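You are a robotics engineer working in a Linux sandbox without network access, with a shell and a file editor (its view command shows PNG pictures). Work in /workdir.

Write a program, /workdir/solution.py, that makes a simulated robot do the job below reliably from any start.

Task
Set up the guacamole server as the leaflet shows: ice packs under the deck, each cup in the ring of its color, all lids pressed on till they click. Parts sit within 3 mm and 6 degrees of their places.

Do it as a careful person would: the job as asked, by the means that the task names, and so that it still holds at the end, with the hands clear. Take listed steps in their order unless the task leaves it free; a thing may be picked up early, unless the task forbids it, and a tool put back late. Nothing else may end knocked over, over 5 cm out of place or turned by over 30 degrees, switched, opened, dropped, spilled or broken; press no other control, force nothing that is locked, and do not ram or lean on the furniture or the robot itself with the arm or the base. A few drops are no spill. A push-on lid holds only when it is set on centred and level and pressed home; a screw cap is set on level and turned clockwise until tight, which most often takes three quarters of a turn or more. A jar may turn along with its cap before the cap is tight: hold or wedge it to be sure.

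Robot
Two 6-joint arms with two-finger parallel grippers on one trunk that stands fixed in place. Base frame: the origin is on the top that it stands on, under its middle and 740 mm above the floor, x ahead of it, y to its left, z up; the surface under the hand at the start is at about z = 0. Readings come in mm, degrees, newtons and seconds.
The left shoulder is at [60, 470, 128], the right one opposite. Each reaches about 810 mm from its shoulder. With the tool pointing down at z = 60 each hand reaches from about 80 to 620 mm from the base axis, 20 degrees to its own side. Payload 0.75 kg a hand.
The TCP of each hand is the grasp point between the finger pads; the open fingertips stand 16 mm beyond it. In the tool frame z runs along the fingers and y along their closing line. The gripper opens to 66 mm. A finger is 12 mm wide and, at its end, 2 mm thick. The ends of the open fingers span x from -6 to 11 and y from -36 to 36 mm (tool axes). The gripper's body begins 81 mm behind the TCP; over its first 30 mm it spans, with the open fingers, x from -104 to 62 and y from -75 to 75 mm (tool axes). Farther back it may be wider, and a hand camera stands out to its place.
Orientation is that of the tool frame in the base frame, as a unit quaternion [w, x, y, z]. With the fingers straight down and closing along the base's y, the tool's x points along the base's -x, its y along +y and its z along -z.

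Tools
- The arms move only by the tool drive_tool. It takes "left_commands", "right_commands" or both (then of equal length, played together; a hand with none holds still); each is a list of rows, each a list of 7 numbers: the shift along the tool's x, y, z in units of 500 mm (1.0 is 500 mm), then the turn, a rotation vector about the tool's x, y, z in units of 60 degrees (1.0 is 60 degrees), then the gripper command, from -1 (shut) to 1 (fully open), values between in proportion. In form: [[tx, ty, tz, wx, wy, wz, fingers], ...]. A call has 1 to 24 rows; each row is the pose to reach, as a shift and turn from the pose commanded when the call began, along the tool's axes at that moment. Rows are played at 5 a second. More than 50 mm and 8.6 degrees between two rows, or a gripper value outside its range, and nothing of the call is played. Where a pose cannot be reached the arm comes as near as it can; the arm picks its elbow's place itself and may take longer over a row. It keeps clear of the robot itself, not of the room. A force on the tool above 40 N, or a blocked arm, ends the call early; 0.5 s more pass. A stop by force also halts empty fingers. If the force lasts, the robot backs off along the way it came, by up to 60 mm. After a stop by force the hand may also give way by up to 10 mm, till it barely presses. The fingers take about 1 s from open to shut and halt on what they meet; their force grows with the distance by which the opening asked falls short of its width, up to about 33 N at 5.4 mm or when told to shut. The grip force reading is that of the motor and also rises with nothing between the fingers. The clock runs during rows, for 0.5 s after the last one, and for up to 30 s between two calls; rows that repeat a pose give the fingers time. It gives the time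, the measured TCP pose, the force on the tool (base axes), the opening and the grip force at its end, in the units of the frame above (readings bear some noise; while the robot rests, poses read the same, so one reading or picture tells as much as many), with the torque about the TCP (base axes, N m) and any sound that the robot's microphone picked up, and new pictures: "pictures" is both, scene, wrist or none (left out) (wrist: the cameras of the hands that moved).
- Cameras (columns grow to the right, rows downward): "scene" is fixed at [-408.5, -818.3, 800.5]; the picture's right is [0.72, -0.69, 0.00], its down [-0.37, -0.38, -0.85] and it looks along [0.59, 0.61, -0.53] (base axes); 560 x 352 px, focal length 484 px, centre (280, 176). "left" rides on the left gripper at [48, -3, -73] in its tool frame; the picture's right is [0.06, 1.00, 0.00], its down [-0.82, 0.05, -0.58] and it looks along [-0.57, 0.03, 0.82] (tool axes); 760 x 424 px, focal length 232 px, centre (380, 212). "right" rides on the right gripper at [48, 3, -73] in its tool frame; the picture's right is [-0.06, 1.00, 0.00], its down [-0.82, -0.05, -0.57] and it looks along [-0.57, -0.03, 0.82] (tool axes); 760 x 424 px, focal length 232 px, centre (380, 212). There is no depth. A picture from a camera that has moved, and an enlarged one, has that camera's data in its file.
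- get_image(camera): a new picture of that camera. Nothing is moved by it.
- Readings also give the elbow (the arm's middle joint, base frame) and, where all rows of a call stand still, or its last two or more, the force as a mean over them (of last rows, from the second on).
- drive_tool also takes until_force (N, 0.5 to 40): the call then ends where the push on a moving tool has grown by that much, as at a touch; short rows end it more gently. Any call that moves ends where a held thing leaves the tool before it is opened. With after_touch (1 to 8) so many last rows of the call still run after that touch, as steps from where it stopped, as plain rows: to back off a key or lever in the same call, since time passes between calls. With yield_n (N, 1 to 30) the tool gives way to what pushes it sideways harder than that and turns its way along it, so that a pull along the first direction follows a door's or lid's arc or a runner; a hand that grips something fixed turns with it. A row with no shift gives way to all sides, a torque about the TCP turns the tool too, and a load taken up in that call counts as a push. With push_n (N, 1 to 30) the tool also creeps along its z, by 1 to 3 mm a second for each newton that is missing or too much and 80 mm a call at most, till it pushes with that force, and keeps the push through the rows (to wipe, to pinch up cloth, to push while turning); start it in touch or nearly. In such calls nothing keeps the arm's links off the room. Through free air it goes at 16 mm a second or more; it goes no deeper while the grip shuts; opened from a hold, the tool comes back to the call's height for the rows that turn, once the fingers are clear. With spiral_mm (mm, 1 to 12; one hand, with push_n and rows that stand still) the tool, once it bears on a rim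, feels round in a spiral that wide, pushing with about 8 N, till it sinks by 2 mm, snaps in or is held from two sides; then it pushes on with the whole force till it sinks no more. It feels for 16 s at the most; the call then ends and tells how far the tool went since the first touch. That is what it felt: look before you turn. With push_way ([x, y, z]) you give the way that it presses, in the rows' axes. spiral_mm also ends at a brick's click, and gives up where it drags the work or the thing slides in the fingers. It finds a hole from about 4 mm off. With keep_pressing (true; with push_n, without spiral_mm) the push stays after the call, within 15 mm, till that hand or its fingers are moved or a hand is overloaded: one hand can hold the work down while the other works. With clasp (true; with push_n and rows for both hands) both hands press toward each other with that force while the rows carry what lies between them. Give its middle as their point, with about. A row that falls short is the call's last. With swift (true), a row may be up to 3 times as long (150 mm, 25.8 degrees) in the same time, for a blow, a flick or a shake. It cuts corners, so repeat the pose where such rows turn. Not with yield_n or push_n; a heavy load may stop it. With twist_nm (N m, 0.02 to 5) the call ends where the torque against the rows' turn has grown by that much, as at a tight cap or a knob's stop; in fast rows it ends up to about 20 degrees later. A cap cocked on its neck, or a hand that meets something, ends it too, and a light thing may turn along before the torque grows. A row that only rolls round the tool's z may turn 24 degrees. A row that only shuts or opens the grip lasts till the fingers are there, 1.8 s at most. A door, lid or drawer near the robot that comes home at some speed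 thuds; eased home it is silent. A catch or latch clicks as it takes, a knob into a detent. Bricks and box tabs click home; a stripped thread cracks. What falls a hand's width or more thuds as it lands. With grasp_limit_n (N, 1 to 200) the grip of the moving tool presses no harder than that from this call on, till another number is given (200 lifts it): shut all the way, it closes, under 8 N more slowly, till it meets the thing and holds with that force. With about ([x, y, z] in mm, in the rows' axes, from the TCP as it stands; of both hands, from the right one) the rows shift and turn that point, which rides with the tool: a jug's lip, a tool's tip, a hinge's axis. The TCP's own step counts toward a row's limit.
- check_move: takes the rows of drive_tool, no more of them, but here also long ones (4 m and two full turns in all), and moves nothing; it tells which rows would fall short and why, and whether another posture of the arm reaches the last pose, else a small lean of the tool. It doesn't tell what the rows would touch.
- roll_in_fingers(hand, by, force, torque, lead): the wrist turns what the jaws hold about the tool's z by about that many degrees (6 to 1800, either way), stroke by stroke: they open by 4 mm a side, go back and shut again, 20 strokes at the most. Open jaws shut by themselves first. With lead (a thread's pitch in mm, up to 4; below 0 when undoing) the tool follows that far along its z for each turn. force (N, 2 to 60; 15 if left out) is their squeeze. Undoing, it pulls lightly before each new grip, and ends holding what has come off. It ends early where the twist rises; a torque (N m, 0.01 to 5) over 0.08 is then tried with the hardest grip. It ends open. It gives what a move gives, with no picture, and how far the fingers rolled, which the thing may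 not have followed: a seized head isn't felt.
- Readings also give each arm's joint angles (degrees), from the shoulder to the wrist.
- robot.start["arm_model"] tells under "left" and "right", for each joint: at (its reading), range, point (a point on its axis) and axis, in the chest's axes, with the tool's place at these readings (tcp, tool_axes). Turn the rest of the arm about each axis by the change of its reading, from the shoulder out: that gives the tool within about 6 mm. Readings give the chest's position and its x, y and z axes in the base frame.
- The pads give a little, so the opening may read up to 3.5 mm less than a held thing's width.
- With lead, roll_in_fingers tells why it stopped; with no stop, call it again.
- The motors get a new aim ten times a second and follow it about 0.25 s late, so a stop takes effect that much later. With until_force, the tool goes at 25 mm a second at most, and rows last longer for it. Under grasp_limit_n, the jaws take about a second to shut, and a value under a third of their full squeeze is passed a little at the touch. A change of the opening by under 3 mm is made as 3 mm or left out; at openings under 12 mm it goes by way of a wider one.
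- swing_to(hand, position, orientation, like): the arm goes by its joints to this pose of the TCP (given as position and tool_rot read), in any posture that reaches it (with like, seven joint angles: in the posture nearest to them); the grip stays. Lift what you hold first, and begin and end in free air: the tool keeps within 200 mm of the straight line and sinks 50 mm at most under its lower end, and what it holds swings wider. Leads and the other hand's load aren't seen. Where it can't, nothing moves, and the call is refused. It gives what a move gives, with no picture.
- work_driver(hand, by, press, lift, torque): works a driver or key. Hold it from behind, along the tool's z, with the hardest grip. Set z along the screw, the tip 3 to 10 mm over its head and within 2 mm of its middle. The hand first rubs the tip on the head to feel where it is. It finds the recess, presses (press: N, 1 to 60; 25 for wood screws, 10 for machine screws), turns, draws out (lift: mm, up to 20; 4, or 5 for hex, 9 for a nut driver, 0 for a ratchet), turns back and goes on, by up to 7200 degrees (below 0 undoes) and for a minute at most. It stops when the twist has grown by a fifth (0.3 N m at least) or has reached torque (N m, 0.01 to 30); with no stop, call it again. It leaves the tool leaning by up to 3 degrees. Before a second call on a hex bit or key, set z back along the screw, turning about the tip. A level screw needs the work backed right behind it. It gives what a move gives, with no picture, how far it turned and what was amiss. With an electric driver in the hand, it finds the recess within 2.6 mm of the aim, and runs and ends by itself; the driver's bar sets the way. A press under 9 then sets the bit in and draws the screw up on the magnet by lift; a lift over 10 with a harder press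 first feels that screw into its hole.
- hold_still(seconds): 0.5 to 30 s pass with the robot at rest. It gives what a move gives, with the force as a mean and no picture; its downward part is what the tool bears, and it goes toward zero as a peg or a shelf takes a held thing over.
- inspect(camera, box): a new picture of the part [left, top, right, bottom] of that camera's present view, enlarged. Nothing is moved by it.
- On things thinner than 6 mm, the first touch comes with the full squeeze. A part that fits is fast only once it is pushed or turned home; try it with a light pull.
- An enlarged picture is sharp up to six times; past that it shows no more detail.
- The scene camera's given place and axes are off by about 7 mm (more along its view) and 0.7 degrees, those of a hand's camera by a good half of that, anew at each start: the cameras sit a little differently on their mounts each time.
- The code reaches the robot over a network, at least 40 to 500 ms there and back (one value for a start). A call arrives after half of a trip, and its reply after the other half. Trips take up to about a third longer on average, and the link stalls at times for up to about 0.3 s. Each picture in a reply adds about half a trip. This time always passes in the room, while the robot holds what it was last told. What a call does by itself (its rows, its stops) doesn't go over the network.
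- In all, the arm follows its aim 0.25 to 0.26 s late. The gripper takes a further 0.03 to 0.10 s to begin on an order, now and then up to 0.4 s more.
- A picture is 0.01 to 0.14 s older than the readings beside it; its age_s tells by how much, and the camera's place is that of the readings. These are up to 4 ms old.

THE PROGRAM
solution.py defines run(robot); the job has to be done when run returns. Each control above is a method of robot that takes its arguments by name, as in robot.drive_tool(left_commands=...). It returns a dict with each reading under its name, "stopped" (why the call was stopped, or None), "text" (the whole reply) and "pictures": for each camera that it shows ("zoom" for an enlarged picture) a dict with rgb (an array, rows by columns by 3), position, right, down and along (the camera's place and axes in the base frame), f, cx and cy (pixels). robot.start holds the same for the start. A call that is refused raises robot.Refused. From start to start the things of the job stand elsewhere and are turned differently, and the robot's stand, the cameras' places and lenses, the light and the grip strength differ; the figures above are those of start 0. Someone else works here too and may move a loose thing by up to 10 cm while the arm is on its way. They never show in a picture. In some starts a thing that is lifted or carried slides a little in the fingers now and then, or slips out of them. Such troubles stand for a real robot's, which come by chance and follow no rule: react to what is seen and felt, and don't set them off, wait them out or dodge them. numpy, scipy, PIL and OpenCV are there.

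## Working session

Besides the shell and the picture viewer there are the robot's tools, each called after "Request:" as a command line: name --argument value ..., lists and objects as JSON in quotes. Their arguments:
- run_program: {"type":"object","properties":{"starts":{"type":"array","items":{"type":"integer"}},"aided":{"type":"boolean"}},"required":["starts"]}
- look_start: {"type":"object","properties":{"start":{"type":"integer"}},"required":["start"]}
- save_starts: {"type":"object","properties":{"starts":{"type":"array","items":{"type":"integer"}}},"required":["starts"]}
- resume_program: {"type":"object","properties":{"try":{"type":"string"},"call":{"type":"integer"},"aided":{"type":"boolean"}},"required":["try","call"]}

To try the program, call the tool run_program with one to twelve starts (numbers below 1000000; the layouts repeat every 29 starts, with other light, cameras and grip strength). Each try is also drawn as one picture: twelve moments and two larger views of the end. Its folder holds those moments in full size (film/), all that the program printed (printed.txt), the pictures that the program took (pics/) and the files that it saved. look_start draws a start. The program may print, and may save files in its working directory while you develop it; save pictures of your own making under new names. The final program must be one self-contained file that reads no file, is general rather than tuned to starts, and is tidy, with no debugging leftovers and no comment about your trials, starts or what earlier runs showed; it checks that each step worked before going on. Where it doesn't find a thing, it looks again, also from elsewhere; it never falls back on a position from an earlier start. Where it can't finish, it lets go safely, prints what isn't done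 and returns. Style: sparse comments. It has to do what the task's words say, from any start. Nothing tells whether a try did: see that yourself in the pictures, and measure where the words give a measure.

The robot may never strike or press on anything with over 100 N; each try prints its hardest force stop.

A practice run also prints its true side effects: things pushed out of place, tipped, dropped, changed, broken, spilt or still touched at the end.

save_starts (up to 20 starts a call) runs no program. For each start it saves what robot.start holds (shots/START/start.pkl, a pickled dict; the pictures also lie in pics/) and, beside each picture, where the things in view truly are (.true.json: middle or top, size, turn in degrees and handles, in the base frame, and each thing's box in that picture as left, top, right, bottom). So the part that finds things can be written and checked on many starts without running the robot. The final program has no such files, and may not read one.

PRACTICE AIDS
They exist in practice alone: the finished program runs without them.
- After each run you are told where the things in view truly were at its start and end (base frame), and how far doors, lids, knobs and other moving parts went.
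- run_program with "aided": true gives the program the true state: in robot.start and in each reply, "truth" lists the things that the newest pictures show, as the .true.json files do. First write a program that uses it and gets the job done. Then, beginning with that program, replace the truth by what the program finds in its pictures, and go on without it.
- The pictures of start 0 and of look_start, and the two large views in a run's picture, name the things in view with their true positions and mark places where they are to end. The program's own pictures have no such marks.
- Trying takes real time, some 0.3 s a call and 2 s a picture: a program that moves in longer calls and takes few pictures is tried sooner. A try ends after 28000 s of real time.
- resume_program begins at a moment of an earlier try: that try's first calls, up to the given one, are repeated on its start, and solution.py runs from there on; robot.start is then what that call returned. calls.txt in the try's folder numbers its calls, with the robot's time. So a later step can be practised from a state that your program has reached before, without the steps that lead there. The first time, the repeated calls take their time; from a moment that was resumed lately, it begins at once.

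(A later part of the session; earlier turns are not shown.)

Request:
resume_program --try "069_start1017" --call 134

```text
start 1017: the program ran to its end; ended at 263 s after 0 calls; force stops 0; side effects: none; picture: runs/077_start1017/film.png
truly, at the start (base frame, mm): ice tub middle [316.0, 89.0, 25.0], turned -86.0 degrees; ice pack middle [454.0, 384.0, 10.0], turned -13.0 degrees; ice pack middle [463.0, 205.0, 10.0], turned 0.0 degrees; cup deck middle [258.0, 377.0, 18.0], turned 64.0 degrees; green cup middle [271.0, -106.0, 23.0], turned 90.0 degrees; red cup middle [353.0, -256.0, 23.0], turned -92.0 degrees; purple cup middle [483.0, -123.0, 23.0], turned -76.0 degrees; yellow cup middle [147.0, -76.0, 23.0], turned 112.0 degrees; white cup middle [375.0, -98.0, 23.0], turned -173.0 degrees; cup lid middle [152.0, 37.0, 11.0], turned -64.0 degrees; cup lid middle [160.0, -183.0, 11.0], turned 169.0 degrees; cup lid middle [91.0, -286.0, 11.0], turned 97.0 degrees; cup lid middle [618.0, -160.0, 11.0], turned -21.0 degrees; cup lid middle [460.0, 55.0, 11.0], turned 91.0 degrees; guacamole server leaflet middle [628.0, 150.0, 133.0], turned -85.0 degrees; pit collar middle [254.0, -393.0, 12.0], turned -90.0 degrees
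truly, at the end (base frame, mm): ice tub middle [316.0, 89.0, 25.0], turned -86.0 degrees; ice pack middle [312.0, 145.0, 16.0], turned -87.0 degrees; ice pack middle [320.0, 34.0, 16.0], turned 93.0 degrees; cup deck middle [315.0, 89.0, 61.0], turned -86.0 degrees; green cup middle [271.0, -106.0, 23.0], turned 90.0 degrees; red cup middle [353.0, -256.0, 23.0], turned -92.0 degrees; purple cup middle [483.0, -123.0, 23.0], turned -76.0 degrees; yellow cup middle [147.0, -76.0, 23.0], turned 112.0 degrees; white cup middle [375.0, -98.0, 23.0], turned -173.0 degrees; cup lid middle [152.0, 37.0, 11.0], turned -64.0 degrees; cup lid middle [160.0, -183.0, 11.0], turned 169.0 degrees; cup lid middle [91.0, -286.0, 11.0], turned 97.0 degrees; cup lid middle [618.0, -160.0, 11.0], turned -21.0 degrees; cup lid middle [460.0, 55.0, 11.0], turned 91.0 degrees; tall glass middle [342.0, -480.0, 45.0], turned -90.0 degrees; pit collar middle [254.0, -480.0, 12.0], turned -90.0 degrees
```

Request:
resume_program --try "069_start1018" --call 133

```text
start 1018: the program ran to its end; ended at 277 s after 0 calls; force stops 0; side effects: none; picture: runs/078_start1018/film.png
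truly, at the start (base frame, mm): ice tub middle [307.0, -20.0, 25.0], turned -90.0 degrees; ice pack middle [490.0, 252.0, 10.0], turned -117.0 degrees; ice pack middle [460.0, 34.0, 10.0], turned 165.0 degrees; cup deck middle [193.0, 263.0, 18.0], turned -115.0 degrees; green cup middle [364.0, -340.0, 23.0], turned 13.0 degrees; red cup middle [257.0, -371.0, 23.0], turned 4.0 degrees; purple cup middle [446.0, -193.0, 23.0], turned -127.0 degrees; yellow cup middle [571.0, -309.0, 23.0], turned -15.0 degrees; white cup middle [162.0, -156.0, 23.0], turned -53.0 degrees; cup lid middle [117.0, 26.0, 11.0], turned 109.0 degrees; cup lid middle [194.0, -253.0, 11.0], turned -90.0 degrees; cup lid middle [97.0, -286.0, 11.0], turned 10.0 degrees; cup lid middle [472.0, -353.0, 11.0], turned -133.0 degrees; cup lid middle [313.0, -234.0, 11.0], turned -2.0 degrees; guacamole server leaflet middle [623.0, -37.0, 133.0], turned -89.0 degrees; pit collar middle [254.0, -493.0, 12.0], turned -90.0 degrees
truly, at the end (base frame, mm): ice tub middle [307.0, -20.0, 25.0], turned -90.0 degrees; ice pack middle [306.0, 36.0, 16.0], turned -90.0 degrees; ice pack middle [308.0, -75.0, 16.0], turned -89.0 degrees; cup deck middle [308.0, -20.0, 61.0], turned -90.0 degrees; green cup middle [364.0, -340.0, 23.0], turned 13.0 degrees; red cup middle [257.0, -371.0, 23.0], turned 4.0 degrees; purple cup middle [446.0, -193.0, 23.0], turned -127.0 degrees; yellow cup middle [571.0, -309.0, 23.0], turned -15.0 degrees; white cup middle [162.0, -156.0, 23.0], turned -53.0 degrees; cup lid middle [117.0, 26.0, 11.0], turned 109.0 degrees; cup lid middle [194.0, -253.0, 11.0], turned -90.0 degrees; cup lid middle [97.0, -286.0, 11.0], turned 10.0 degrees; cup lid middle [472.0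, -353.0, 11.0], turned -133.0 degrees; cup lid middle [313.0, -234.0, 11.0], turned -2.0 degrees; tall glass middle [342.0, -580.0, 45.0], turned -90.0 degrees; pit collar middle [254.0, -493.0, 12.0], turned -90.0 degrees
```

Request:
resume_program --try "070_start1019" --call 132

```text
start 1019: the program ran to its end; ended at 272 s after 0 calls; force stops 0; side effects: none; picture: runs/079_start1019/film.png
truly, at the start (base frame, mm): ice tub middle [307.0, 30.0, 25.0], turned -90.0 degrees; ice pack middle [510.0, 400.0, 10.0], turned -177.0 degrees; ice pack middle [452.0, 188.0, 10.0], turned 0.0 degrees; cup deck middle [250.0, 340.0, 18.0], turned 74.0 degrees; green cup middle [134.0, 31.0, 23.0], turned 112.0 degrees; red cup middle [333.0, -346.0, 23.0], turned 30.0 degrees; purple cup middle [164.0, -175.0, 23.0], turned -155.0 degrees; yellow cup middle [441.0, -120.0, 23.0], turned -96.0 degrees; white cup middle [327.0, -255.0, 23.0], turned -70.0 degrees; cup lid middle [278.0, -146.0, 11.0], turned -73.0 degrees; cup lid middle [122.0, -295.0, 11.0], turned 164.0 degrees; cup lid middle [544.0, -264.0, 11.0], turned -87.0 degrees; cup lid middle [447.0, -250.0, 11.0], turned -41.0 degrees; cup lid middle [455.0, 7.0, 11.0], turned 122.0 degrees; pit collar middle [342.0, -443.0, 12.0], turned -90.0 degrees; guacamole server leaflet middle [626.0, 9.0, 133.0], turned -92.0 degrees
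truly, at the end (base frame, mm): ice tub middle [307.0, 30.0, 25.0], turned -90.0 degrees; ice pack middle [308.0, 86.0, 16.0], turned -90.0 degrees; ice pack middle [307.0, -25.0, 16.0], turned -90.0 degrees; cup deck middle [306.0, 30.0, 61.0], turned -90.0 degrees; green cup middle [134.0, 31.0, 23.0], turned 112.0 degrees; red cup middle [333.0, -346.0, 23.0], turned 30.0 degrees; purple cup middle [164.0, -175.0, 23.0], turned -155.0 degrees; yellow cup middle [441.0, -120.0, 23.0], turned -96.0 degrees; white cup middle [327.0, -255.0, 23.0], turned -70.0 degrees; cup lid middle [278.0, -146.0, 11.0], turned -73.0 degrees; cup lid middle [122.0, -295.0, 11.0], turned 164.0 degrees; cup lid middle [544.0, -264.0, 11.0], turned -87.0 degrees; cup lid middle [447.0, -250.0, 11.0], turned -41.0 degrees; cup lid middle [455.0, 7.0, 11.0], turned 122.0 degrees; tall glass middle [342.0, -530.0, 45.0], turned -90.0 degrees; pit collar middle [342.0, -443.0, 12.0], turned -90.0 degrees
```

Request:
resume_program --try "070_start1021" --call 131

```text
start 1021: the program ran to its end; ended at 303 s after 0 calls; force stops 0; side effects: none; picture: runs/080_start1021/film.png
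truly, at the start (base frame, mm): ice tub middle [307.0, -20.0, 25.0], turned -90.0 degrees; ice pack middle [511.0, 305.0, 10.0], turned -62.0 degrees; ice pack middle [443.0, 139.0, 10.0], turned 2.0 degrees; cup deck middle [168.0, 268.0, 18.0], turned -127.0 degrees; green cup middle [149.0, 56.0, 23.0], turned 17.0 degrees; red cup middle [342.0, -391.0, 23.0], turned -175.0 degrees; purple cup middle [154.0, -252.0, 23.0], turned -69.0 degrees; yellow cup middle [51.0, -182.0, 23.0], turned 145.0 degrees; white cup middle [300.0, -280.0, 23.0], turned -150.0 degrees; cup lid middle [467.0, -105.0, 11.0], turned -111.0 degrees; cup lid middle [136.0, -57.0, 11.0], turned 96.0 degrees; cup lid middle [175.0, -366.0, 11.0], turned -118.0 degrees; cup lid middle [430.0, -411.0, 11.0], turned -170.0 degrees; cup lid middle [450.0, -272.0, 11.0], turned -53.0 degrees; guacamole server leaflet middle [633.0, -20.0, 133.0], turned -90.0 degrees; pit collar middle [342.0, -493.0, 12.0], turned -90.0 degrees
truly, at the end (base frame, mm): ice tub middle [307.0, -20.0, 25.0], turned -90.0 degrees; ice pack middle [307.0, 35.0, 16.0], turned -91.0 degrees; ice pack middle [307.0, -75.0, 16.0], turned 90.0 degrees; cup deck middle [308.0, -20.0, 61.0], turned -90.0 degrees; green cup middle [149.0, 56.0, 23.0], turned 17.0 degrees; red cup middle [342.0, -391.0, 23.0], turned -175.0 degrees; purple cup middle [154.0, -252.0, 23.0], turned -69.0 degrees; yellow cup middle [51.0, -182.0, 23.0], turned 145.0 degrees; white cup middle [300.0, -280.0, 23.0], turned -150.0 degrees; cup lid middle [467.0, -105.0, 11.0], turned -111.0 degrees; cup lid middle [136.0, -57.0, 11.0], turned 96.0 degrees; cup lid middle [175.0, -366.0, 11.0], turned -118.0 degrees; cup lid middle [430.0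, -411.0, 11.0], turned -170.0 degrees; cup lid middle [450.0, -272.0, 11.0], turned -53.0 degrees; pit collar middle [254.0, -493.0, 12.0], turned -90.0 degrees; tall glass middle [342.0, -580.0, 45.0], turned -90.0 degrees
```

Request:
resume_program --try "070_start1023" --call 132

```text
start 1023: the program ran to its end; ended at 285 s after 0 calls; force stops 0; side effects: none; picture: runs/081_start1023/film.png
truly, at the start (base frame, mm): ice tub middle [320.0, 179.0, 25.0], turned -91.0 degrees; ice pack middle [576.0, 466.0, 10.0], turned 162.0 degrees; ice pack middle [431.0, 381.0, 10.0], turned 14.0 degrees; cup deck middle [262.0, 462.0, 18.0], turned 84.0 degrees; green cup middle [366.0, 2.0, 23.0], turned -99.0 degrees; red cup middle [58.0, -111.0, 23.0], turned -52.0 degrees; purple cup middle [478.0, -35.0, 23.0], turned -55.0 degrees; yellow cup middle [476.0, 63.0, 23.0], turned 33.0 degrees; white cup middle [379.0, -199.0, 23.0], turned 76.0 degrees; cup lid middle [277.0, 3.0, 11.0], turned -78.0 degrees; cup lid middle [126.0, 145.0, 11.0], turned -34.0 degrees; cup lid middle [129.0, -255.0, 11.0], turned 71.0 degrees; cup lid middle [511.0, -191.0, 11.0], turned 167.0 degrees; cup lid middle [256.0, -130.0, 11.0], turned 47.0 degrees; pit collar middle [254.0, -293.0, 12.0], turned -90.0 degrees; pit collar middle [342.0, -293.0, 12.0], turned -90.0 degrees
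truly, at the end (base frame, mm): ice tub middle [320.0, 179.0, 25.0], turned -91.0 degrees; ice pack middle [321.0, 235.0, 16.0], turned 89.0 degrees; ice pack middle [318.0, 125.0, 16.0], turned 89.0 degrees; cup deck middle [319.0, 179.0, 61.0], turned -91.0 degrees; green cup middle [366.0, 2.0, 23.0], turned -99.0 degrees; red cup middle [58.0, -111.0, 23.0], turned -52.0 degrees; purple cup middle [478.0, -35.0, 23.0], turned -55.0 degrees; yellow cup middle [476.0, 63.0, 23.0], turned 33.0 degrees; white cup middle [379.0, -199.0, 23.0], turned 76.0 degrees; cup lid middle [277.0, 3.0, 11.0], turned -78.0 degrees; cup lid middle [126.0, 145.0, 11.0], turned -34.0 degrees; cup lid middle [129.0, -255.0, 11.0], turned 71.0 degrees; cup lid middle [511.0, -191.0, 11.0], turned 167.0 degrees; cup lid middle [256.0, -130.0, 11.0], turned 47.0 degrees; tall glass middle [342.0, -380.0, 45.0], turned -90.0 degrees; sprouting rack middle [317.0, -570.0, 41.0], turned -90.0 degrees
```

Request:
resume_program --try "070_start1024" --call 136

```text
start 1024: the program ran to its end; ended at 295 s after 0 calls; force stops 0; side effects: none; picture: runs/082_start1024/film.png
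truly, at the start (base frame, mm): ice tub middle [310.0, 103.0, 25.0], turned -88.0 degrees; ice pack middle [476.0, 454.0, 10.0], turned 83.0 degrees; ice pack middle [120.0, 178.0, 10.0], turned -130.0 degrees; cup deck middle [302.0, 449.0, 18.0], turned 90.0 degrees; green cup middle [345.0, -150.0, 23.0], turned -160.0 degrees; red cup middle [291.0, -264.0, 23.0], turned 145.0 degrees; purple cup middle [169.0, -70.0, 23.0], turned 97.0 degrees; yellow cup middle [339.0, -66.0, 23.0], turned -92.0 degrees; white cup middle [447.0, -214.0, 23.0], turned -74.0 degrees; cup lid middle [145.0, 53.0, 11.0], turned 139.0 degrees; cup lid middle [105.0, -177.0, 11.0], turned 172.0 degrees; cup lid middle [109.0, -286.0, 11.0], turned -41.0 degrees; cup lid middle [545.0, -302.0, 11.0], turned -54.0 degrees; cup lid middle [449.0, -27.0, 11.0], turned -93.0 degrees; guacamole server leaflet middle [638.0, 88.0, 133.0], turned -91.0 degrees; pit collar middle [254.0, -393.0, 12.0], turned -90.0 degrees
truly, at the end (base frame, mm): ice tub middle [310.0, 103.0, 25.0], turned -88.0 degrees; ice pack middle [309.0, 159.0, 16.0], turned 91.0 degrees; ice pack middle [312.0, 47.0, 16.0], turned -88.0 degrees; cup deck middle [309.0, 104.0, 61.0], turned -89.0 degrees; green cup middle [345.0, -150.0, 23.0], turned -160.0 degrees; red cup middle [291.0, -264.0, 23.0], turned 145.0 degrees; purple cup middle [169.0, -70.0, 23.0], turned 97.0 degrees; yellow cup middle [339.0, -66.0, 23.0], turned -92.0 degrees; white cup middle [447.0, -214.0, 23.0], turned -74.0 degrees; cup lid middle [145.0, 53.0, 11.0], turned 139.0 degrees; cup lid middle [105.0, -177.0, 11.0], turned 172.0 degrees; cup lid middle [109.0, -286.0, 11.0], turned -41.0 degrees; cup lid middle [545.0,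 -302.0, 11.0], turned -54.0 degrees; cup lid middle [449.0, -27.0, 11.0], turned -93.0 degrees; tall glass middle [342.0, -480.0, 45.0], turned -90.0 degrees; pit collar middle [254.0, -480.0, 12.0], turned -90.0 degrees
```

```bash
cd /workdir && cp tmp/final_b.py solution.py && cmp solution.py runs/070_start1024/solution.py && echo "real program restored" && wc -l solution.py
```

```text
real program restored
1508 solution.py
```

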